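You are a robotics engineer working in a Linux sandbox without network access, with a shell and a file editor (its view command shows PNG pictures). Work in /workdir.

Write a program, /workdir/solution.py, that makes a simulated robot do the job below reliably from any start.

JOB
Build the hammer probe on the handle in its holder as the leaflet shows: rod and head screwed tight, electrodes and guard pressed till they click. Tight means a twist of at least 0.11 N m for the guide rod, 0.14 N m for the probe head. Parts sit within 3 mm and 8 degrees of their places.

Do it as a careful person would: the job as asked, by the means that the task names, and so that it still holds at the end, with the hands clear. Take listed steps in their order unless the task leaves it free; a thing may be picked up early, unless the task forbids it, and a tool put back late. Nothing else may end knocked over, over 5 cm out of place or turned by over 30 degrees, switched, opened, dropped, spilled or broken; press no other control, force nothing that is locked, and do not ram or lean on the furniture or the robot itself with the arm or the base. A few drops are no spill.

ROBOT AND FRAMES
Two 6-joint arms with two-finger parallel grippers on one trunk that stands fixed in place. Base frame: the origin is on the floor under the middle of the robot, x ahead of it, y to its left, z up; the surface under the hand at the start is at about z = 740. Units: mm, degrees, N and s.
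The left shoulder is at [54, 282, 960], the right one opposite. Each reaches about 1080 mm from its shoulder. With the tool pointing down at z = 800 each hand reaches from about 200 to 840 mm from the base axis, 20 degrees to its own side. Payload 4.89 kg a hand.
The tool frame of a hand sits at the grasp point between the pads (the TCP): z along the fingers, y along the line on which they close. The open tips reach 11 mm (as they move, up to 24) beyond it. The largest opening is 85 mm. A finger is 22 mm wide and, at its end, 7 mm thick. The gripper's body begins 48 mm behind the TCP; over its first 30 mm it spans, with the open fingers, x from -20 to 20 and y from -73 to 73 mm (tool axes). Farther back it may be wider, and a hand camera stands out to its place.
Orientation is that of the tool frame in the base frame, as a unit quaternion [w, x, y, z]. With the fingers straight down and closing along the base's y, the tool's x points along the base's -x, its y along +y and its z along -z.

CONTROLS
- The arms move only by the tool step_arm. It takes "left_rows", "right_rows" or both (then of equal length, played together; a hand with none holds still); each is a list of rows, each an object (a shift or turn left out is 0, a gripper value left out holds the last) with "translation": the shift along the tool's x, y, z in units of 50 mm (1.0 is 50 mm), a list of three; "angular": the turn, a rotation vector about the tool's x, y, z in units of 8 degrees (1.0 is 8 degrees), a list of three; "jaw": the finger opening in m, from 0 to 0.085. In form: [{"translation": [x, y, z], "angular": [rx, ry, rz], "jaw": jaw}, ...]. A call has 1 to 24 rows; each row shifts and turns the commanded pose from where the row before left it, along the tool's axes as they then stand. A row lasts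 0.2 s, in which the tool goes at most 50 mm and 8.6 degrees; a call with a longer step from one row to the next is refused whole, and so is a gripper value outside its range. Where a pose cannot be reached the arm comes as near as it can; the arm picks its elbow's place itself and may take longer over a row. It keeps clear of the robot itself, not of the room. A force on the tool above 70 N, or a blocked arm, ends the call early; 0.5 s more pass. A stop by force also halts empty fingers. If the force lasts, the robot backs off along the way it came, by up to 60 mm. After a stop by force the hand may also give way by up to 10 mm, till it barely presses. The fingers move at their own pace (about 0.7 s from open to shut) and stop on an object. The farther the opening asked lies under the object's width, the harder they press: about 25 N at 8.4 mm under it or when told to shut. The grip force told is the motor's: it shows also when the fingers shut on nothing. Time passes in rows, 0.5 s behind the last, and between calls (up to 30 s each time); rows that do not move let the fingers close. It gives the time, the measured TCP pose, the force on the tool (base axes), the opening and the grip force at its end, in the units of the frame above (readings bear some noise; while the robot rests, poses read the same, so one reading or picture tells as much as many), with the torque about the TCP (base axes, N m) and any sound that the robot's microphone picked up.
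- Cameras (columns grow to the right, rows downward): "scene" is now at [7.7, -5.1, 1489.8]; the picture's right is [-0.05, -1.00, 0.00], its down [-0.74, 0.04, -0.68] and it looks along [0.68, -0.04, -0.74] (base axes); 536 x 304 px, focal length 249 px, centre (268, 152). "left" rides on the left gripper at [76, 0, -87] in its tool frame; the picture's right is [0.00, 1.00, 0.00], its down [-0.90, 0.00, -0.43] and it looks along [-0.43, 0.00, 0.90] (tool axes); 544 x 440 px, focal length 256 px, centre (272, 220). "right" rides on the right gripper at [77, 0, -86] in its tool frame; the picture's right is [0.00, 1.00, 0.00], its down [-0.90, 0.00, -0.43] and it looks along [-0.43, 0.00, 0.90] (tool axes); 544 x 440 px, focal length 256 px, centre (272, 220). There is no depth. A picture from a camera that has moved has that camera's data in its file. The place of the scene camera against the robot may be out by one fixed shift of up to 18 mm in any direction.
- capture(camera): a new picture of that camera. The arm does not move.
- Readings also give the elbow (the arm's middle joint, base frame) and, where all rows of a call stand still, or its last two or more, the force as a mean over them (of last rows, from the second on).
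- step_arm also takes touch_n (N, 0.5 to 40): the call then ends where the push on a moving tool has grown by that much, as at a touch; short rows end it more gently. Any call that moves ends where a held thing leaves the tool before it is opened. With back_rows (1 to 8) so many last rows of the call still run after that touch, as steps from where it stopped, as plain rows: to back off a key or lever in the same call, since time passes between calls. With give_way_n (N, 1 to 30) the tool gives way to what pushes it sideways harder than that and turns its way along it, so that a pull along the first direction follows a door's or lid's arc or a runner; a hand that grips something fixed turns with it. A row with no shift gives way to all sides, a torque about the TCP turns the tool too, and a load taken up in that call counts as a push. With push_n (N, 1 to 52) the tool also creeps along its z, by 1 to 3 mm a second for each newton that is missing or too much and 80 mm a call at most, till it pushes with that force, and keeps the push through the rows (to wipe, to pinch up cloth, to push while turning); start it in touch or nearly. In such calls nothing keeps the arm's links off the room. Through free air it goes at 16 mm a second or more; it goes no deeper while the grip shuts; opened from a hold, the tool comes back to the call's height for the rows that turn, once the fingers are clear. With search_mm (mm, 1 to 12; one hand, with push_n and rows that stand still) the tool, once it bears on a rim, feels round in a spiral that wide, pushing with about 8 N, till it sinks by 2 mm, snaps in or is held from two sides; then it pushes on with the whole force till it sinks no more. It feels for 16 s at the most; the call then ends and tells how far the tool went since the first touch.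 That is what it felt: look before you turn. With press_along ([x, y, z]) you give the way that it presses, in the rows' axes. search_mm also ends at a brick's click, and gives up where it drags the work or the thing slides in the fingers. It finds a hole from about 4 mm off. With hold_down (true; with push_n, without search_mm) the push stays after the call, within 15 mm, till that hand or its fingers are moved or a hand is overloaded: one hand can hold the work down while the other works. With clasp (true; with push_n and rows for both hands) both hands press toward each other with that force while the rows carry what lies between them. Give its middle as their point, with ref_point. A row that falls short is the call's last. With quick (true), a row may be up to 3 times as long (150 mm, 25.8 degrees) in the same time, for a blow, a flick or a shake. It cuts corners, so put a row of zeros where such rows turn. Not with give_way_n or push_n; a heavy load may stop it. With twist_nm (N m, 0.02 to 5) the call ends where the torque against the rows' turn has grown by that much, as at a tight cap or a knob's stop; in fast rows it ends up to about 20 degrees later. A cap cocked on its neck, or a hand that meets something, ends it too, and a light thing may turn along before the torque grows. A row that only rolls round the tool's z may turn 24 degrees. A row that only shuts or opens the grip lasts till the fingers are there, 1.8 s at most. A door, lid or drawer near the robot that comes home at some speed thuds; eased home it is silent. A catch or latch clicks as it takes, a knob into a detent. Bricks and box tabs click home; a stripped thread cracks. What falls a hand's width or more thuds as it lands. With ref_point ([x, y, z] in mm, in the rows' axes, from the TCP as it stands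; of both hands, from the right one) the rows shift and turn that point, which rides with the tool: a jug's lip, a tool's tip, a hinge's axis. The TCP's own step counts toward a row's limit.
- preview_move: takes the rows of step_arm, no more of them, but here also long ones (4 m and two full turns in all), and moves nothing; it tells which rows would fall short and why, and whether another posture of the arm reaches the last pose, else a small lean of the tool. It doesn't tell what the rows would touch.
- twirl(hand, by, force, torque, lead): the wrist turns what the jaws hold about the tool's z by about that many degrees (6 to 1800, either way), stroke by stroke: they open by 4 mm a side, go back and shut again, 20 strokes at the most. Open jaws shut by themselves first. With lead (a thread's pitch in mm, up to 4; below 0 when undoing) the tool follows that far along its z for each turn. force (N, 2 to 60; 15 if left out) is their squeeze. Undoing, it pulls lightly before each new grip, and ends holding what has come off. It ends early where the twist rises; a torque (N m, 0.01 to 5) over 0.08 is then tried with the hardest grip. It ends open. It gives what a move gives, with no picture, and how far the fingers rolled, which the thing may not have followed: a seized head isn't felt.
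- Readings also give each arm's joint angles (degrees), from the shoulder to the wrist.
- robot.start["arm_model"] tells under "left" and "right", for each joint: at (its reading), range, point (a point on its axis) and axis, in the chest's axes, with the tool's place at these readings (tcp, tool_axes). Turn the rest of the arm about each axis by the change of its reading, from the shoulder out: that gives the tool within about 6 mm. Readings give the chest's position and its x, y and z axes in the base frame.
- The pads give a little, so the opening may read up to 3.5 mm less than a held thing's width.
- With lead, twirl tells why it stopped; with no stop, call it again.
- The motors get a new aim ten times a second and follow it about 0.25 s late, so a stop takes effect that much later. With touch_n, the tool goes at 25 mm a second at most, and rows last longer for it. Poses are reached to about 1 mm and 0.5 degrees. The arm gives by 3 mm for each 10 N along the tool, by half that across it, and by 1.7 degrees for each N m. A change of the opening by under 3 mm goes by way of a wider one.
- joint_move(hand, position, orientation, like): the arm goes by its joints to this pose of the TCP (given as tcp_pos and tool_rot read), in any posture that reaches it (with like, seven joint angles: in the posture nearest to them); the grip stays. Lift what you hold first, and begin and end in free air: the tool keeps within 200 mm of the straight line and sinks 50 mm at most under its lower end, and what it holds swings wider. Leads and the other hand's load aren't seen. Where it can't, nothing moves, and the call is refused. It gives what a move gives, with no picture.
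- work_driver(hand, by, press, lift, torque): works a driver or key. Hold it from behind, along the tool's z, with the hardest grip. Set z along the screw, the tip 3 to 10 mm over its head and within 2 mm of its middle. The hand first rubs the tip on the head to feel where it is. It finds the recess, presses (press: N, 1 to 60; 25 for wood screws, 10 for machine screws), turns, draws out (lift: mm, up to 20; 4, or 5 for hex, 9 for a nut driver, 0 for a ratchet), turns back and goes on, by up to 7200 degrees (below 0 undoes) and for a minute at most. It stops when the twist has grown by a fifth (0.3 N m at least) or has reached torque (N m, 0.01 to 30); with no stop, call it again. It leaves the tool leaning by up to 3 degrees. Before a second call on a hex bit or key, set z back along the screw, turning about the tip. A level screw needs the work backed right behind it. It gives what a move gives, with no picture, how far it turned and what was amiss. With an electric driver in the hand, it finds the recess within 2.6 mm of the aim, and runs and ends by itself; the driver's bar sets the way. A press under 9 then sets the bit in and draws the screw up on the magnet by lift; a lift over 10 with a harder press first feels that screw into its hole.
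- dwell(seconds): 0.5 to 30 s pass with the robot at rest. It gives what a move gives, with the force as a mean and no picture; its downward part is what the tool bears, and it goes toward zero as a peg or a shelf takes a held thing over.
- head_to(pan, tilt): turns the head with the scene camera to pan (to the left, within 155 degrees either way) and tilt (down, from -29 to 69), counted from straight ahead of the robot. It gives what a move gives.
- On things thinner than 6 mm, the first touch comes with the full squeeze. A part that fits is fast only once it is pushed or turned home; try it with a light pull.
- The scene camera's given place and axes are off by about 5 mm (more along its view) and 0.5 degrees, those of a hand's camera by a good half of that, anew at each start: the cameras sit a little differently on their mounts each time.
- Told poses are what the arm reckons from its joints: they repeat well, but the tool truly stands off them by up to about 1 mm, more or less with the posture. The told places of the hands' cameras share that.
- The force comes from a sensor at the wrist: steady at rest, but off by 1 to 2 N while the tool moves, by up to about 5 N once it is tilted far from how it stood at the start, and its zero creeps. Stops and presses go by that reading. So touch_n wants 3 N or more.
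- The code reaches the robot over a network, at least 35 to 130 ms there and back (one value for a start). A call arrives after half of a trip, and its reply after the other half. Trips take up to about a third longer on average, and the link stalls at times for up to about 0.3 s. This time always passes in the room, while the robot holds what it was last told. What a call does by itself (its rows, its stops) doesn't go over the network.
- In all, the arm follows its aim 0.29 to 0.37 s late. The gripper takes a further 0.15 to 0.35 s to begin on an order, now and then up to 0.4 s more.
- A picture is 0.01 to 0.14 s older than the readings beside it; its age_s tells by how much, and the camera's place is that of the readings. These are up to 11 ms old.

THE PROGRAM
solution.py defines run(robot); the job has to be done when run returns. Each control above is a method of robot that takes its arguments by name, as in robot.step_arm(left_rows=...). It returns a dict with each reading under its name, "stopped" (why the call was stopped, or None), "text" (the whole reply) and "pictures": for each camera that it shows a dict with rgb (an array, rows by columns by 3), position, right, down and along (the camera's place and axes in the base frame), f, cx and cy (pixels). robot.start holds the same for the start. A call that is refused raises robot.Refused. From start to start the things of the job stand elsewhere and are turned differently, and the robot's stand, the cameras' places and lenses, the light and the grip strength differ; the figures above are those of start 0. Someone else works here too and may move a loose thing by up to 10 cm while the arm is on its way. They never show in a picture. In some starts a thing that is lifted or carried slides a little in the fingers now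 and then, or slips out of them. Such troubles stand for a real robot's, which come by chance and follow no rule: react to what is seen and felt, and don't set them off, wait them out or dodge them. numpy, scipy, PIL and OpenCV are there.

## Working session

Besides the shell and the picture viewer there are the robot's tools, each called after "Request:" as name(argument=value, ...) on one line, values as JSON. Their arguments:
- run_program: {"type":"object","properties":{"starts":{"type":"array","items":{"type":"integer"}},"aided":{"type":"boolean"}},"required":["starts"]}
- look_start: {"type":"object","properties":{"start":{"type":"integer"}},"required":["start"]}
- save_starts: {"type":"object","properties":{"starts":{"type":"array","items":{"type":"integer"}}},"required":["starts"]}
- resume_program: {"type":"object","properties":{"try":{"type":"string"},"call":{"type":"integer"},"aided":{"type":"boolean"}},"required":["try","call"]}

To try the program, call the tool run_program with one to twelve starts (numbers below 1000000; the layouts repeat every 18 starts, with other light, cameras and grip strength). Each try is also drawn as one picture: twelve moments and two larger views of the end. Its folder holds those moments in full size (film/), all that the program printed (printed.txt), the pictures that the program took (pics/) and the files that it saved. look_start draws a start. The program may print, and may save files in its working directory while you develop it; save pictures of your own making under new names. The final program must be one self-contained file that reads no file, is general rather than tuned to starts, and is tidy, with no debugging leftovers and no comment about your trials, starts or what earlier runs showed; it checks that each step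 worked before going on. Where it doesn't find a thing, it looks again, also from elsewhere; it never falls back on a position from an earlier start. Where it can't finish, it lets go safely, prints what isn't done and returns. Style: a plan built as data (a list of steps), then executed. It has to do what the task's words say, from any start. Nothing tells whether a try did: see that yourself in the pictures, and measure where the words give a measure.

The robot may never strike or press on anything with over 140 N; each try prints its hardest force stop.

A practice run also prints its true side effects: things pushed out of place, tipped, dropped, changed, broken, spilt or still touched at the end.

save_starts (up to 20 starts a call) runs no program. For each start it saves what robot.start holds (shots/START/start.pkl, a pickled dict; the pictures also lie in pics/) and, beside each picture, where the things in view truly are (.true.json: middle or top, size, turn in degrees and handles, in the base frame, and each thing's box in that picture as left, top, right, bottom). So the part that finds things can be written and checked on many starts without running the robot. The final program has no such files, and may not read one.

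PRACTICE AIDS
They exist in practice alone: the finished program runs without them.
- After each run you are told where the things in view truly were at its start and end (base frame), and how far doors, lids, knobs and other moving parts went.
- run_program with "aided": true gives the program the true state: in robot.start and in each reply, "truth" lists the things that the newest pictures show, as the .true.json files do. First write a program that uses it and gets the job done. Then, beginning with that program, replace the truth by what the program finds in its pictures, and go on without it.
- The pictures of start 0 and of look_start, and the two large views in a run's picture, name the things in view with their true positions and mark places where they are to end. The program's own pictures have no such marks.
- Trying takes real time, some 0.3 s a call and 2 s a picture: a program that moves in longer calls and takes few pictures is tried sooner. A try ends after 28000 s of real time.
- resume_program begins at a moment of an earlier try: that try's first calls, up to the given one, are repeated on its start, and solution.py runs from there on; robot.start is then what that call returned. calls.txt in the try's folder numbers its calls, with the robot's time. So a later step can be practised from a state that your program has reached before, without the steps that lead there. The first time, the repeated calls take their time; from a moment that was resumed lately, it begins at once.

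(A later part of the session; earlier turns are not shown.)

```bash
cd /workdir && wc -l src/*.py && cat src/00_base.py src/10_kit.py src/20_vision.py
```

```text
   95 src/00_base.py
   98 src/10_kit.py
  209 src/20_vision.py
  226 src/30_arm.py
   95 src/40_cell.py
  149 src/50_find.py
  188 src/60_grip.py
  257 src/70_mount.py
   74 src/80_plan.py
 1391 total
"""Build the hammer probe on the handle in its holder, as the leaflet shows.

The hand cameras find the parts by fitting edge models to their pictures, every move is checked
against a model of the work place, and every joint is checked by touch, sound and sight.
Units are mm, degrees, N and N m. Poses are 4 x 4 matrices, in the base frame unless said otherwise.
"""
import copy
import itertools
from collections.abc import Callable
from dataclasses import dataclass
from functools import cache, partial

import cv2
import numpy as np
from numpy.linalg import inv, norm
from scipy import ndimage
from scipy.spatial.distance import cdist
from scipy.spatial.transform import Rotation


class Failed(Exception):
    """Something did not work; another try may mend it."""


# ---------------------------------------------------------------------------------------- geometry

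X, Y, Z = np.eye(3)


def unit(vectors):
    return vectors / np.maximum(norm(vectors, axis=-1, keepdims=True), 1e-9)


def angle(a, b):
    return np.degrees(np.arccos(np.clip(np.sum(unit(a) * unit(b), axis=-1), -1, 1)))


def shift(vector):
    pose = np.eye(4)
    pose[:3, 3] = vector
    return pose


def turn(rotvec):
    pose = np.eye(4)
    pose[:3, :3] = cv2.Rodrigues(np.radians(np.asarray(rotvec, float)))[0]
    return pose


def rotvec_of(poses):
    return Rotation.from_matrix(poses[..., :3, :3]).as_rotvec(degrees=True)


def apply(pose, points):
    return points @ pose[:3, :3].T + pose[:3, 3]


def about(point, rotvec):
    """The motion that turns about an axis through the point."""
    return shift(point) @ turn(rotvec) @ shift(-point)


def blend(start, end, count):
    """count + 1 poses along the straight way from start to end."""
    rotvec, way = rotvec_of(inv(start) @ end), end[:3, 3] - start[:3, 3]
    return np.array([shift(way * s) @ start @ turn(rotvec * s) for s in np.linspace(0, 1, count + 1)])


DOWN = turn(180 * Y)


def pointing(yaw, lean):
    """A tool that points down, leant towards the heading yaw, with its camera on the low side."""
    return turn(yaw * Z) @ turn(-lean * Y) @ DOWN


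class Solids:
    """Boxes and cylinders, each given as (pose of its middle, half sizes, is it round)."""

    def __init__(self, items):
        into = np.array([inv(pose) for pose, _, _ in items], np.float32)
        self.axes, self.offsets = into[:, :3, :3].transpose(1, 2, 0), into[:, :3, 3].T
        self.half = np.array([half for _, half, _ in items], np.float32).T
        self.round = np.array([is_round for _, _, is_round in items])

    def distance(self, points):
        """The signed distance from each point to the nearest solid."""
        points = points.astype(np.float32)
        x, y, z = (np.abs(points @ self.axes[k] + self.offsets[k]) for k in range(3))
        x, y = np.where(self.round, np.sqrt(x * x + y * y), x), np.where(self.round, 0, y)
        x, y, z = x - self.half[0], y - self.half[1], z - self.half[2]
        outside = np.sqrt(np.maximum(x, 0) ** 2 + np.maximum(y, 0) ** 2 + np.maximum(z, 0) ** 2)
        return (outside + np.minimum(np.maximum(np.maximum(x, y), z), 0)).min(axis=-1)


# ----------------------------------------------------------------------------------------- the kit

@dataclass(frozen=True)
class Shape:
    """A turned part. Its frame has z along its axis, from its foot to its top as it is mounted."""
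    name: str
    height: float
    tubes: tuple          # (x offset, z from, z to, radius, bore radius)
    rings: tuple = ()     # further circles that show: (x offset, z, radius)
    colour: str = 'steel'
    grips: tuple = ()     # (height on the axis, depth of that point behind the finger tips, width)
    squeeze: float = 10   # how far under the width the fingers are told to go
    reversible: bool = False
    stands: bool = True

    @property
    def radius(self):
        return max(tube[3] for tube in self.tubes)

    @property
    def bulk(self):
        """The tube that shows most."""
        return max(self.tubes, key=lambda tube: (tube[2] - tube[1]) * tube[3])


HOLDER = Shape('holder', 34, ((0, 0.5, 7.6, 44, 0), (0, 8, 33.7, 29.8, 18)), colour='brown')
HANDLE = Shape('handle', 78, ((0, 0, 62, 15.9, 0), (0, 62, 78, 15.6, 0)), ((0, 78, 5.5), (0, 76.5, 4.2)),
               grips=((53, 7.6, 32),))
ROD = Shape('guide rod', 134, ((0, 0, 10, 4, 0), (0, 10, 23, 11, 0), (0, 23, 122, 5, 0), (0, 122, 134, 4, 0)),
            grips=((100, 16, 10), (69, 6, 10)), stands=False)
BUFFER = Shape('buffer', 12, ((0, 1.5, 10.5, 13, 5.5),), colour='red', grips=((6, 3.5, 26), (8, 3, 26)), squeeze=4, reversible=True)
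WEIGHT = Shape('slide weight', 62, ((0, 2, 60, 18, 5.5),), ((0, 0, 16), (0, 0, 7.5), (0, 62, 16), (0, 62, 7.5)),
               grips=((45, 10, 36), (31, 10, 36)), reversible=True)
HEAD = Shape('probe head', 29, ((0, 0, 16, 23, 0), (0, 16, 18.4, 21, 0), (12.5, 18.4, 29, 6.5, 4), (-12.5, 18.4, 29, 6.5, 4)),
             colour='yellow', grips=((7, 4, 46), (11, 4, 46)))
ELECTRODE = Shape('electrode', 45, ((0, 0, 9, 2.5, 0), (0, 9, 21.7, 5.8, 0), (0, 21.7, 42, 1.5, 0)), colour='black',
                  grips=((17.5, 4.5, 12), (22, 4.5, 12)))
GUARD = Shape('guard', 56, ((0, 0, 52, 25, 21.5), (0, 52, 56, 22, 0)), colour='orange', grips=((38, 10, 50),))

TABLE_TOP, BOARD_THICKNESS = 740, 9
# In the board's frame, whose origin lies on the board's top under the handle. Boxes are (middle, half sizes).
IN_CRADLES = shift((-121, 230, 22)) @ turn(90 * X)
BOARD = ((-30, 0, -4.5), (170, 317, 4.5))
TABLE = ((0, 0, -109), (900, 900, 100))
FITTINGS = (((-63, -220, 6), (40, 15, 6)), ((-121, 181, 13), (20, 5, 13)), ((-121, 123, 13), (20, 5, 13)))
# Other people's things lie beyond the board's ends, and the leaflet stands behind it.
KEEP_OUT = (((0, 525, 0), (300, 200, 30)), ((0, -525, 0), (300, 200, 30)),
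            ((0, 560, 0), (300, 200, 85)), ((0, -560, 0), (300, 200, 85)),
            ((415, 0, 0), (200, 350, 60)), ((435, 0, 0), (200, 350, 140)), ((455, 0, 0), (200, 350, 270)))
# What is kept clear of until the handle has been found, and until the loose parts have been.
UNKNOWN = (((100, 0, 0), (600, 900, 130)), ((450, 0, 0), (220, 900, 270)))
BLANKET = ((0, 0, 0), (300, 400, 62))


@dataclass(eq=False)
class Body:
    shape: Shape
    pose: np.ndarray

    @property
    def axis(self):
        return self.pose[:3, 2]

    @property
    def middle(self):
        return self.at(self.shape.height / 2)

    @property
    def lowest(self):
        sine = norm(self.axis[:2])
        return min(apply(self.pose, x * X + z * Z)[2] - radius * sine
                   for x, low, high, radius, _ in self.shape.tubes for z in (low, high))

    def at(self, height):
        return self.pose[:3, 3] + height * self.axis

    def solids(self, grow=0):
        return [(self.pose @ shift((x, 0, (low + high) / 2)), np.add((radius, radius, (high - low) / 2), grow), True)
                for x, low, high, radius, _ in self.shape.tubes]

    def balls(self):
        """Balls (x, y, z, radius) that stand for the body while it is carried."""
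        return np.array([(*apply(self.pose, np.array([x, 0, z])), radius)
                         for x, low, high, radius, _ in self.shape.tubes
                         for z in np.linspace(low, high, 3 + int((high - low) / max(radius, 4)))[1:-1]])


def joined(*pieces):
    """One shape out of several, each given as (shape, x offset, height of its foot)."""
    tubes = [(x + dx, low + dz, high + dz, *radii) for shape, dx, dz in pieces for x, low, high, *radii in shape.tubes]
    rings = [(x + dx, z + dz, radius) for shape, dx, dz in pieces for x, z, radius in shape.rings]
    return Shape('probe', max(tube[2] for tube in tubes), tuple(tubes), tuple(rings))


def boxes(frame, items):
    return [(frame @ shift(middle), half, False) for middle, half in items]


# ------------------------------------------------------------------------------------------ vision

RAY_STEPS = np.geomspace(0.8, 260, 44)
# Ranges of log(red / green), log(green / blue) and log(green / the picture's usual green).
COLOURS = {'red': ((0.62, 9), (-9, 0.4), (-9, 9)),
           'orange': ((0.42, 1.2), (0.35, 9), (-9, 9)),
           'yellow': ((0, 0.45), (0.58, 9), (-9, 9)),
           'brown': ((0.19, 0.5), (0.05, 0.6), (-1.3, -0.2)),
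           'black': ((-9, 0.4), (-9, 0.5), (-9, -0.65))}


@cache
def circles(shape):
    """Points and tangents on all circles of the shape."""
    found = {(x, z, r) for x, low, high, *radii in shape.tubes for z in (low, high) for r in radii if r}
    points, tangents = [], []
    for x, z, r in sorted(found.union(shape.rings)):
        turns = np.linspace(0, 2 * np.pi, int(np.clip(2.5 * r, 10, 56)), endpoint=False)[:, None]
        points.append(x * X + z * Z + r * (np.cos(turns) * X + np.sin(turns) * Y))
        tangents.append(np.cos(turns) * Y - np.sin(turns) * X)
    return np.concatenate(points), np.concatenate(tangents)


def outline(shape, eye):
    """Points and tangents on the shape's edges and flanks that can be seen from the eye."""
    points, tangents = ([part] for part in circles(shape))
    for x, low, high, radius, _ in shape.tubes:
        heading = np.arctan2(eye[1], eye[0] - x)
        spread = np.arccos(radius / max(np.hypot(eye[1], eye[0] - x), radius))
        seen_length = (high - low) * np.sin(np.radians(angle(eye - low * Z, Z)))
        heights = np.linspace(low, high, 2 + int(seen_length / 2.2))[1:-1, None]
        for side in (heading - spread, heading + spread):
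            points.append(x * X + heights * Z + radius * (np.cos(side) * X + np.sin(side) * Y))
            tangents.append(np.ones_like(heights) * Z)
    points, tangents = np.concatenate(points), np.concatenate(tangents)
    steps = RAY_STEPS[RAY_STEPS < shape.height + 2 * shape.radius]
    px, py, pz = (points[:, None] + steps[:, None] * unit(eye - points)[:, None]).astype(np.float32).transpose(2, 0, 1)
    hidden = np.zeros(px.shape, bool)
    for x, low, high, radius, bore in shape.tubes:
        out = (px - x) ** 2 + py ** 2
        hidden |= (pz > low + 0.05) & (pz < high - 0.05) & (out < (radius - 0.15) ** 2) & (out > 1.03 * bore ** 2)
    seen = ~hidden.any(axis=1)
    return points[seen], tangents[seen]


class View:
    """A picture from a hand's camera."""

    def __init__(self, picture, arm):
        self.arm = arm
        self.told = shift(picture['position'])
        self.told[:3, :3] = np.transpose([picture['right'], picture['down'], picture['along']])
        self.focal, self.centre = picture['f'], np.array([picture['cx'], picture['cy']]) - 0.5
        rgb = cv2.GaussianBlur(picture['rgb'].astype(np.float32), (0, 0), 0.6)
        rgb *= 140 / np.median(rgb[:len(rgb) // 2, :, 1])
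        self.image = cv2.transform(rgb, np.float32([[0.35, 0.45, 0.2], [1, -1, 0], [0.4, 0.4, -0.8]]))
        self.tones = cv2.transform(np.log((rgb + 6) / 146), np.float32([[1, -1, 0], [0, 1, -1], [0, 1, 0]]))
        slopes = cv2.Sobel(self.image, -1, 1, 0) + 1j * cv2.Sobel(self.image, -1, 0, 1)
        grain = (slopes ** 2).sum(axis=2) / ((np.abs(slopes) ** 2).sum(axis=2) + 2000)
        self.grain = cv2.GaussianBlur(np.dstack([grain.real, grain.imag]), (0, 0), 0.7)  # edges' doubled headings
        self.screens = np.zeros((0, 5))  # the way to each ball that hides things, its width and range

    def behind(self, balls):
        """The same view, without what these balls hide."""
        places = apply(inv(self.pose), balls[:, :3])
        ranges = norm(places, axis=1)
        widths = np.arcsin(np.minimum((balls[:, 3] + 1) / ranges, 1))
        shown = (ranges > balls[:, 3] + 10) & (np.radians(angle(places, Z)) - widths < 1)
        view = copy.copy(self)
        view.screens = np.vstack([self.screens, np.column_stack([unit(places), np.cos(widths), ranges])[shown]])
        return view

    @property
    def pose(self):
        return self.told @ self.arm.mount

    @property
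    def eye(self):
        return self.pose[:3, 3]

    def pixels(self, points):
        """Where points of the camera's frame lie in the picture."""
        return self.centre + self.focal * points[..., :2] / np.maximum(points[..., 2:], 1)

    def sees(self, points):
        """Which points of the camera's frame are in the picture and not behind the robot."""
        hidden = ((unit(points) @ self.screens[:, :3].T > self.screens[:, 3])
                  & (norm(points, axis=-1, keepdims=True) > self.screens[:, 4]))
        return (np.abs(self.pixels(points) - self.centre) < self.centre - 3).all(axis=-1) & ~hidden.any(axis=-1)

    def sample(self, image, pixels, method=cv2.INTER_LINEAR):
        return cv2.remap(image, pixels.astype(np.float32), None, method, borderMode=cv2.BORDER_REPLICATE)

    def likeness(self, points, colour):
        """For a grid of points, how much each looks like the colour (0 to 1), and whether it is seen.
        Steel has no colour of its own; it is told by its glints."""
        points = apply(inv(self.pose), points)
        if colour == 'steel':
            detail = norm(self.image - cv2.GaussianBlur(self.image, (0, 0), 3), axis=2)
            share = self.sample(cv2.blur(np.minimum(detail / 30, 1), (3, 3)), self.pixels(points))
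        else:
            tones = self.sample(self.tones, self.pixels(points))
            low, high = np.transpose(COLOURS[colour])
            share = np.clip(0.5 + np.minimum(tones - low, high - tones) / 0.1, 0, 1).prod(axis=-1)
        seen = self.sees(points)
        return share * seen, seen

    def edges(self, pixels, normals, reach):
        """How far along its normal the likeliest edge lies from each pixel, and how clear it is (0 to 1)."""
        steps = np.arange(-reach - 1, reach + 1.1, 0.5)
        centres = pixels[:, None] + steps[:, None] * normals[:, None]
        sideways = normals[:, None, ::-1] * (1, -1)
        before, middle, after = (self.sample(self.image, centres + s * sideways, cv2.INTER_CUBIC) for s in (-1, 0, 1))
        profile = (before + middle + after) / 3
        across = norm(profile[:, 2:] - profile[:, :-2], axis=2)
        along = norm(after - before, axis=2)[:, 2:-2] / 2
        left, peak, right = across[:, :-2], across[:, 1:-1], across[:, 2:]
        strength = np.where((peak >= left) & (peak > right), np.maximum(peak - 1.5 * along - 1, 0), 0)
        clear = strength / (strength + 5)
        pick = np.arange(len(pixels)), np.argmax(np.sqrt(clear * np.sqrt(peak)) * np.exp(-(steps[2:-2] / reach) ** 2), axis=1)
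        fine = 0.25 * (left[pick] - right[pick]) / np.minimum(left[pick] - 2 * peak[pick] + right[pick], -1e-3)
        return steps[2:-2][pick[1]] + np.clip(fine, -0.25, 0.25), clear[pick]


def project(view, model, pose):
    """The points on a model's edges that the view sees, with the model at a pose in the camera's frame,
    and the edges' normals in the picture."""
    points, tangents = model(inv(pose)[:3, 3])
    seen = view.sees(apply(pose, points))
    points, tangents = points[seen], tangents[seen]
    ways = view.pixels(apply(pose, points + 0.1 * tangents)) - view.pixels(apply(pose, points))
    return points, unit(ways)[:, ::-1] * (1, -1)


def sweep(body, views, span):
    """The body moved level, by up to the span, to where the views' edges run most like its own, and how well they do."""
    steps = np.linspace(-span, span, 17)
    moves = np.array([(x, y, 0) for x in steps for y in steps])
    total, count = np.zeros(len(moves)), 10
    for view in views:
        pose = inv(view.pose) @ body.pose
        points, normals = (array[::2] for array in project(view, partial(outline, body.shape), pose))
        if len(points):
            grain = view.sample(view.grain, view.pixels(apply(pose, points) + (moves @ view.pose[:3, :3])[:, None]))
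            doubled = (normals @ (1, 1j)) ** 2
            total += grain[..., 0] @ doubled.real + grain[..., 1] @ doubled.imag
            count += len(points)
    return Body(body.shape, shift(moves[total.argmax()]) @ body.pose), total.max() / count


def fit(views, model, place, spread, reaches):
    """Find the numbers x, near zero by their spread, for which a model's edges lie on those of the views.

    place(x, view) is the model's pose in the camera's frame. Gives x and the share of edges that were met.
    """
    spread = np.asarray(spread, float)
    x = np.zeros(len(spread))
    for reach in reaches:
        slopes, offsets, weights = [], [], []
        for view in views:
            pose = place(x, view)
            points, normals = project(view, model, pose)
            pixels = view.pixels(apply(pose, points))
            offset, clear = view.edges(pixels, normals, reach) if len(points) else np.zeros((2, 0))
            moved = [view.pixels(apply(place(x + nudge, view), points)) for nudge in 0.05 * np.eye(len(x))]
            slopes.append(np.sum((moved - pixels) * normals, axis=2).T / 0.05)
            offsets.append(offset)
            weights.append(clear)
        slope, offset, clear = map(np.concatenate, (slopes, offsets, weights))
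        step = np.zeros(len(x))
        for scale in reach * np.array([1, 0.6, 0.4, 0.3, 0.3]):
            weighted = slope.T * clear / (1 + ((offset - slope @ step) / scale) ** 2) ** 2 / 2
            step = np.linalg.solve(weighted @ slope + np.diag(spread ** -2), weighted @ offset - x / spread ** 2)
        x += step
    return x, np.sum(clear * np.exp(-((offset - slope @ step) / 0.9) ** 2)) / (len(clear) + 10)


def motion(x):
    return shift(x[:3]) @ turn(x[3:6])


def refine(body, views, spread=(8, 8, 8, 15, 15, 15), reaches=(6, 4, 3, 2, 2), frame=None):
    """The body at the pose that the views show, and how well it fits. The spread is along and about
    the axes of the frame, or else of the body's middle."""
    frame = body.pose @ shift(Z * body.shape.height / 2) if frame is None else frame
    frames, rest = {view: inv(view.pose) @ frame for view in views}, inv(frame) @ body.pose
    x, score = fit(views, partial(outline, body.shape), lambda x, view: frames[view] @ motion(x) @ rest, spread, reaches)
    return Body(body.shape, frame @ motion(x) @ rest), score


def coloured(body, views):
    """The share of the body's bulk that shows its colour."""
    _, low, high, radius, _ = body.shape.bulk
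    ring = np.array([turn(heading * Z)[:3, 0] for heading in range(0, 360, 30)]) * 0.7 * radius
    points = apply(body.pose, ring + np.linspace(low, high, 7)[1:-1, None, None] * Z)
    share, seen = np.sum([view.likeness(points, body.shape.colour) for view in views], axis=(0, 2, 3))
    return share / max(seen, 1)


def calibrate(arm, views, body):
    """Find where the arm's camera truly sits, from views of an upright body from several sides."""
    def place(x, view):
        return inv(view.pose @ motion(x)) @ shift(x[6:]) @ body.pose

    x, score = fit(views, partial(outline, body.shape), place, (3, 3, 3, 0.4, 0.4, 0.4, 4, 4, 4), (9, 7, 5, 3, 2, 2, 2))
    arm.mount = arm.mount @ motion(x)
    return Body(body.shape, shift(x[6:]) @ body.pose), score
```

```bash
cd /workdir && cat src/30_arm.py src/40_cell.py
```

```text
# ---------------------------------------------------------------------------------------- the arms

UPPER_ARM, FOREARM, WRIST_SIDE, WRIST_LINK, TOOL_LENGTH = 425, 392, 134, 100, 242
CAMERA = np.array([76.5, 0, -86.5])
OPEN = 85
TRAVEL_MARGIN = 12


def tip(gap):
    """How far the finger tips reach beyond the TCP at this opening."""
    return 11 + 0.922 * (np.sqrt(57.15 ** 2 - (gap / 2 - 4.9) ** 2) - 43)


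def gripper_balls(gap):
    """Balls (x, y, z, radius) in the tool frame that stand for the gripper and its camera."""
    y, z = gap / 2, tip(gap)
    finger = [(x, y + dy, z, 0) for x in (-11, 0, 11) for dy in (0, 7)]
    finger += [(x, y + 3.5, z - dz, 3.5) for x in (-7.5, -2.5, 2.5, 7.5) for dz in (3.5, 9)]
    finger += [(x, y + 6.5, z - dz, 6.5) for x in (-5, 5) for dz in (15, 23, 31)]
    finger += [(x, y + dy, z - dz, 11) for x in (-7, 7) for dy, dz in ((12, 44), (24, 48))]
    finger += [(x, *place, 12) for x in (-8, 8) for place in ((y / 2 + 40, z / 2 - 60), (y / 4 + 46, -72), (30, -62))]
    body = [(0, y, z, 21) for y in (-21, 0, 21) for z in (-69, -86)]
    body += [(0, 0, z, 39) for z in (-118, -145, -175, -205)]
    body += [(-40, 0, -92, 17), (-40, 0, -108, 17), (52, 0, -108, 16), (81, 10, -98, 23), (81, -10, -98, 23)]
    return np.concatenate([finger, np.array(finger) * (1, -1, 1, 1), body])


class Arm:
    """One arm. Its postures are rows of: heading, upper arm's tilt, elbow's bend, and the tool's
    pitch, side lean and roll against the arm's plane."""

    def __init__(self, cell, name):
        self.cell, self.name = cell, name
        self.side = 1 if name == 'left' else -1
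        start = cell.readings
        self.shoulder = start['chest position'] + start['arm_model'][name]['point'][0] @ np.array(start['chest axes'])
        self.mount = np.eye(4)  # the camera's true place against its told one
        self.grasp = None       # how the hand is shut on something
        self.load = None        # the carried body, with its pose in the tool frame
        self.home = shift(self.shoulder + (420, -40 * self.side, 70)) @ DOWN

    def reading(self, key):
        return np.array(self.cell.readings[f'{self.name}_{key}'], float)

    @property
    def pose(self):
        pose = shift(self.reading('tcp_pos'))
        pose[:3, :3] = Rotation.from_quat(np.roll(self.reading('tool_rot'), -1)).as_matrix()
        return pose

    @property
    def gap(self):
        return float(self.reading('finger_gap'))

    @property
    def posture(self):
        return self.solve(self.pose)[0][0]

    @property
    def held(self):
        return Body(self.load.shape, self.pose @ self.load.pose)

    def sight_load(self, views):
        """Correct where the load sits between the pads, where it can slide and swivel."""
        frame = self.pose @ shift(self.load.at(self.grasp.height))
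        seen, score = refine(self.held, views, (2, 0.5, 3, 0.5, 4, 0.5), (7, 5, 3, 2, 2), frame)
        if score > 0.1:
            self.load = Body(seen.shape, inv(self.pose) @ seen.pose)

    # Kinematics

    def solve(self, poses):
        """The postures for the poses, and whether each keeps well inside the arm's limits."""
        poses = np.reshape(poses, (-1, 4, 4))
        wrist = poses[:, :3, 3] - TOOL_LENGTH * poses[:, :3, 2] - self.shoulder
        far = np.maximum(norm(wrist[:, :2], axis=1), WRIST_SIDE + 1)
        heading = np.arctan2(wrist[:, 1], wrist[:, 0]) + self.side * np.arcsin(WRIST_SIDE / far)
        tool = Rotation.from_rotvec(np.outer(-heading, Z)).as_matrix() @ poses[:, :3, :3] @ DOWN[:3, :3]
        pitch = np.arctan2(tool[:, 0, 2], tool[:, 2, 2])
        lean = np.arcsin(np.clip(-tool[:, 1, 2], -1, 1))
        roll = np.arctan2(tool[:, 1, 0], tool[:, 1, 1])
        out = np.sqrt(far ** 2 - WRIST_SIDE ** 2) - WRIST_LINK * np.cos(pitch)
        up = wrist[:, 2] + WRIST_LINK * np.sin(pitch)
        bend = np.arccos(np.clip((out ** 2 + up ** 2 - UPPER_ARM ** 2 - FOREARM ** 2) / (2 * UPPER_ARM * FOREARM), -1, 1))
        tilt = np.arctan2(out, up) - np.arctan2(FOREARM * np.sin(bend), UPPER_ARM + FOREARM * np.cos(bend))
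        postures = np.degrees(np.stack([heading, tilt, bend, pitch, lean, roll], axis=1))
        _, tilt, bend, pitch, lean, roll = postures.T
        return postures, ((bend > 22) & (bend < 150) & (np.abs(tilt) < 88) & (np.abs(tilt + bend - pitch - 100) < 155)
                          & (np.abs(lean) < 68) & (np.abs(roll) < 169))

    def links(self, postures):
        """The tool poses for the postures, and the balls (x, y, z, radius) that stand for the arm."""
        heading, tilt, bend, pitch, lean, roll = np.radians(postures).T[:, :, None]
        ahead, inward = np.cos(heading) * X + np.sin(heading) * Y, self.side * (np.sin(heading) * X - np.cos(heading) * Y)
        elbow = self.shoulder + UPPER_ARM * (np.sin(tilt) * ahead + np.cos(tilt) * Z)
        end = elbow + FOREARM * (np.sin(tilt + bend) * ahead + np.cos(tilt + bend) * Z)
        knuckle, link = end + WRIST_SIDE * inward, np.cos(pitch) * ahead - np.sin(pitch) * Z
        wrist = knuckle + WRIST_LINK * link
        poses = np.tile(np.eye(4), (len(postures), 1, 1))
        poses[:, :3, :3] = (Rotation.from_rotvec(heading * Z) * Rotation.from_euler('YXZ', np.hstack([pitch, lean, roll]))
                            ).as_matrix() @ DOWN[:3, :3]
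        poses[:, :3, 3] = wrist + TOOL_LENGTH * poses[:, :3, 2]
        chains = ((self.shoulder + 138 * inward, elbow + 138 * inward, 66, 6), (elbow, end, 52, 9),
                  (end - 20 * inward, knuckle + 20 * inward, 47, 5), (knuckle - 20 * link, wrist + 20 * link, 47, 4),
                  (wrist - 25 * poses[:, :3, 2], wrist, 47, 2))
        balls = [np.insert(a + s * (b - a), 3, radius, axis=1)
                 for a, b, radius, count in chains for s in np.linspace(0, 1, count)]
        return poses, np.stack(balls, axis=1)

    def balls(self, postures, gap, load=None):
        """All balls of the arm, its gripper and a load, for each posture."""
        poses, arm = self.links(postures)
        hand = np.concatenate([gripper_balls(gap), load.balls()]) if load else gripper_balls(gap)
        placed = np.tile(hand, (len(poses), 1, 1))
        placed[..., :3] = hand[:, :3] @ poses[:, :3, :3].transpose(0, 2, 1) + poses[:, None, :3, 3]
        return np.concatenate([placed, arm], axis=1)

    def present_balls(self):
        return self.balls(self.posture[None], self.gap, self.load)[0]

    def parked_balls(self):
        return self.balls(self.solve(self.home)[0], OPEN)[0]

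    def clearance(self, postures, gap, solids, others=None, load=None):
        """The least distance over the postures to the solids and to the other arm's balls."""
        balls = self.balls(postures, gap, load).reshape(-1, 4)
        least = (solids.distance(balls[:, :3]) - balls[:, 3]).min()
        if others is not None:
            least = min(least, (cdist(balls[:, :3], others[:, :3]) - balls[:, 3:] - others[:, 3]).min())
        return least

    def fits(self, poses, gap, solids, margin, others=None, load=None):
        """Whether the arm can go through the poses and keep the margin."""
        postures, reached = self.solve(poses)
        return (reached.all() and np.abs(np.diff(postures, axis=0)).max(initial=0) < 90
                and self.clearance(postures, gap, solids, others, load) >= margin)

    def effort(self, postures, start=None):
        """About how many rows it takes to get to the postures."""
        change = postures - (self.posture if start is None else start)
        return norm(change * (0.3, 0.25, 0.2, 0.13, 0.13, 0.12), axis=-1)

    # Motion

    def play(self, rows, **options):
        """Play the rows. Tells whether a touch or a twist that the options ask for ended them."""
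        for first in range(0, len(rows), 24):
            stopped = self.cell.call('step_arm', **{f'{self.name}_rows': rows[first:first + 24]}, **options)
            if self.load and (self.gap < self.grasp.width - 3.2 or 'left the tool' in stopped):
                name, self.load = self.load.shape.name, None
                raise Failed(f'the {name} slipped out of the {self.name} hand')
            if 'asked' in stopped:
                return True
            if stopped:
                raise Failed(f'the {self.name} arm was stopped: {stopped}')
        return False

    def follow(self, poses, rest=0, **options):
        steps = inv(poses[:-1]) @ poses[1:]
        rows = [{'translation': (step[:3, 3] / 50).tolist(), 'angular': (rotvec / 8).tolist()}
                for step, rotvec in zip(steps, rotvec_of(steps))]
        return self.play(rows + [{}] * rest, **options)

    def line(self, goal, step=15, **options):
        """Go straight to the goal, by so many mm a row."""
        start = self.pose
        length = max(norm(goal[:3, 3] - start[:3, 3]) / step, norm(rotvec_of(inv(start) @ goal)) / 6)
        return self.follow(blend(start, goal, int(length) + 1), **options)

    def set_gap(self, gap):
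        if abs(gap - self.gap) > 2:
            self.play([{'jaw': float(np.clip(gap, 0, OPEN)) / 1000}])

    def travel(self, goal):
        """Go to the goal round everything that is known to be in the way."""
        for _ in range(2):
            for start, end in itertools.pairwise(self.route(self.solve(goal)[0][0])):
                share = np.linspace(0, 1, 40)[:, None]
                poses = self.links(start + share * (end - start))[0]
                steps = inv(poses[:-1]) @ poses[1:]
                rows = np.maximum(norm(steps[:, :3, 3], axis=1) / (30 if self.load else 42), norm(rotvec_of(steps), axis=1) / 8)
                rows = np.append(0, np.cumsum(rows + 1e-6))
                marks = np.linspace(0, rows[-1], int(rows[-1]) + 2)
                marks = np.insert(marks, -1, 0.3 * marks[-2] + 0.7 * marks[-1])
                self.follow(self.links(start + np.interp(marks, rows, share[:, 0])[:, None] * (end - start))[0], rest=1)
            miss = inv(self.pose) @ goal
            if norm(miss[:3, 3]) < 4 and norm(rotvec_of(miss)) < 2:
                return
        raise Failed(f'the {self.name} arm did not get where it was sent')

    def route(self, end):
        """The shortest free way to the posture, over two postures in between at the most."""
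        start, solids, others = self.posture, self.cell.solids(), self.cell.other(self).present_balls()
        room = [self.clearance(posture[None], self.gap, solids, others, self.load) for posture in (start, end)]
        stops, limits = [start, end], [min(TRAVEL_MARGIN, r - 1.5) for r in room]
        known = {}

        def free(i, j):
            if (i, j) not in known:
                count = 3 + int(2.5 * self.effort(stops[j], stops[i]))
                way = np.linspace(stops[i], stops[j], count)
                limit = min(limits[k] if k < 2 else TRAVEL_MARGIN for k in (i, j))
                known[i, j] = all(self.clearance(way[k::3], self.gap, solids, others, self.load) >= limit for k in (1, 2, 0))
            return known[i, j]

        if free(0, 1):
            return stops
        random = self.cell.random
        for spread in (1, 2, 3):
            poses = self.links(start + random.choice((0, 0.5, 1), (24, 1)) * (end - start))[0]
            poses[:, :3, 3] += spread * random.uniform((-70, -50, 0), (20, 50, 110), (24, 3))
            postures, reached = self.solve(poses)
            stops += [p for p in postures[reached] if self.clearance(p[None], self.gap, solids, others, self.load) > TRAVEL_MARGIN]
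            between = range(2, len(stops))
            ways = [(0, *via, 1) for count in (1, 2) for via in itertools.permutations(between, count)]
            table = np.array([self.effort(np.array(stops), stop) for stop in stops]) + 4
            for way in sorted(ways, key=lambda w: table[w[:-1], w[1:]].sum()):
                if free(0, way[1]) and free(way[-2], 1) and all(free(*pair) for pair in itertools.pairwise(way)):
                    return [stops[k] for k in way]
        raise Failed(f'there is no free way for the {self.name} arm')

    def park(self):
        if norm(self.home[:3, 3] - self.pose[:3, 3]) > 20:
            self.travel(self.home)


# ------------------------------------------------------------------------------------ the work place

SIGHT = unit(np.array([-0.2, 0, 1]))  # the way from a hand's camera that the fingers leave free
STANCES = np.array([pointing(yaw, lean) for yaw in range(0, 360, 20) for lean in (-25, -10, 0, 15, 30, 45, 60, 72)])


class Cell:
    """The robot, and what is known of the things before it."""

    def __init__(self, robot):
        self.robot, self.readings = robot, dict(robot.start)
        self.arms = [Arm(self, 'left'), Arm(self, 'right')]
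        self.random = np.random.default_rng(0)
        self.sounds = []
        self.setbacks = 0   # in the present step
        self.board = shift((700, 0, TABLE_TOP + BOARD_THICKNESS))  # a guess, until the holder is found
        self.holder = None
        self.probe = None   # the handle with all that is built on it
        self.loose = None   # the parts that lie about

    def call(self, control, **arguments):
        """Use a control and keep its readings. Tells why it was stopped, if it was."""
        reply = getattr(self.robot, control)(**arguments)
        self.readings.update(reply)
        for line in reply['text'].splitlines():
            if line.startswith('heard:'):
                self.sounds += line[6:].replace(',', ' ').split()
        return reply['stopped'] or ''

    def settle(self, board):
        self.board, self.holder, self.probe = board, Body(HOLDER, board), Body(HANDLE, board)

    def other(self, arm):
        return self.arms[arm is self.arms[0]]

    def nearest(self, point):
        return min(self.arms, key=lambda arm: norm(arm.shoulder - point))

    def floor(self, points):
        """The height of the board or the table under the points."""
        beside = (np.abs(apply(inv(self.board), points) - BOARD[0]) > BOARD[1])[..., :2].any(axis=-1)
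        return self.board[2, 3] - BOARD_THICKNESS * beside

    def carrier(self):
        return next((arm for arm in self.arms if arm.load), None)

    def things(self, without=(), grow=3):
        """The solids of all that is on the board. The things that stand free are grown by a margin."""
        items = boxes(self.board, [*FITTINGS, *[BLANKET] * (self.loose is None)]) + self.holder.solids()
        for body in (self.probe, *(self.loose or ())):
            if body not in without:
                items += body.solids(grow)
        return items

    def solids(self, without=(), grow=3):
        """All that is in the way."""
        if self.probe is None:
            return Solids(boxes(self.board, UNKNOWN))
        return Solids(boxes(self.board, (TABLE, BOARD, *KEEP_OUT)) + self.things(without, grow))

    def look(self, arm):
        self.call('capture', camera=arm.name)
        balls = np.concatenate([each.balls(each.posture[None], each.gap)[0] for each in self.arms])
        return View(self.readings['pictures'][arm.name], arm).behind(balls)

    def viewpoint(self, arm, target, distance, slant, unlike=(), apart=30, without=()):
        """The nearest free pose from which the arm's camera sees the target at that distance and range
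        of slants from the upright, so many degrees apart from cameras at the places in unlike."""
        eyes = target - distance * STANCES[:, :3, :3] @ SIGHT
        poses = STANCES.copy()
        poses[:, :3, 3] = eyes - STANCES[:, :3, :3] @ CAMERA
        postures, good = arm.solve(poses)
        slants = angle(eyes - target, Z)
        good &= (slants >= slant[0]) & (slants <= slant[1])
        for eye in unlike:
            good &= angle(eyes - target, eye - target) > apart
        solids, screens, others = self.solids(), self.solids(without), self.other(arm).present_balls()
        for k in np.argsort(arm.effort(postures)):
            if good[k] and arm.clearance(postures[k][None], arm.gap, solids, others, arm.load) > TRAVEL_MARGIN + 4:
                ray = np.linspace(target, eyes[k], 24)[6:]
                if distance > 300 or min(screens.distance(ray).min(), (cdist(ray, others[:, :3]) - others[:, 3]).min()) > 9:
                    return poses[k]
        return None

    def observe(self, arm, target, shots, without=()):
        """Views of the target from different sides, one for each (distance, slants) that can be had."""
        views = []
        for distance, slant in shots:
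            pose = self.viewpoint(arm, target, distance, slant, [view.eye for view in views], without=without)
            if pose is not None:
                arm.travel(pose)
                views.append(self.look(arm))
        return views
```

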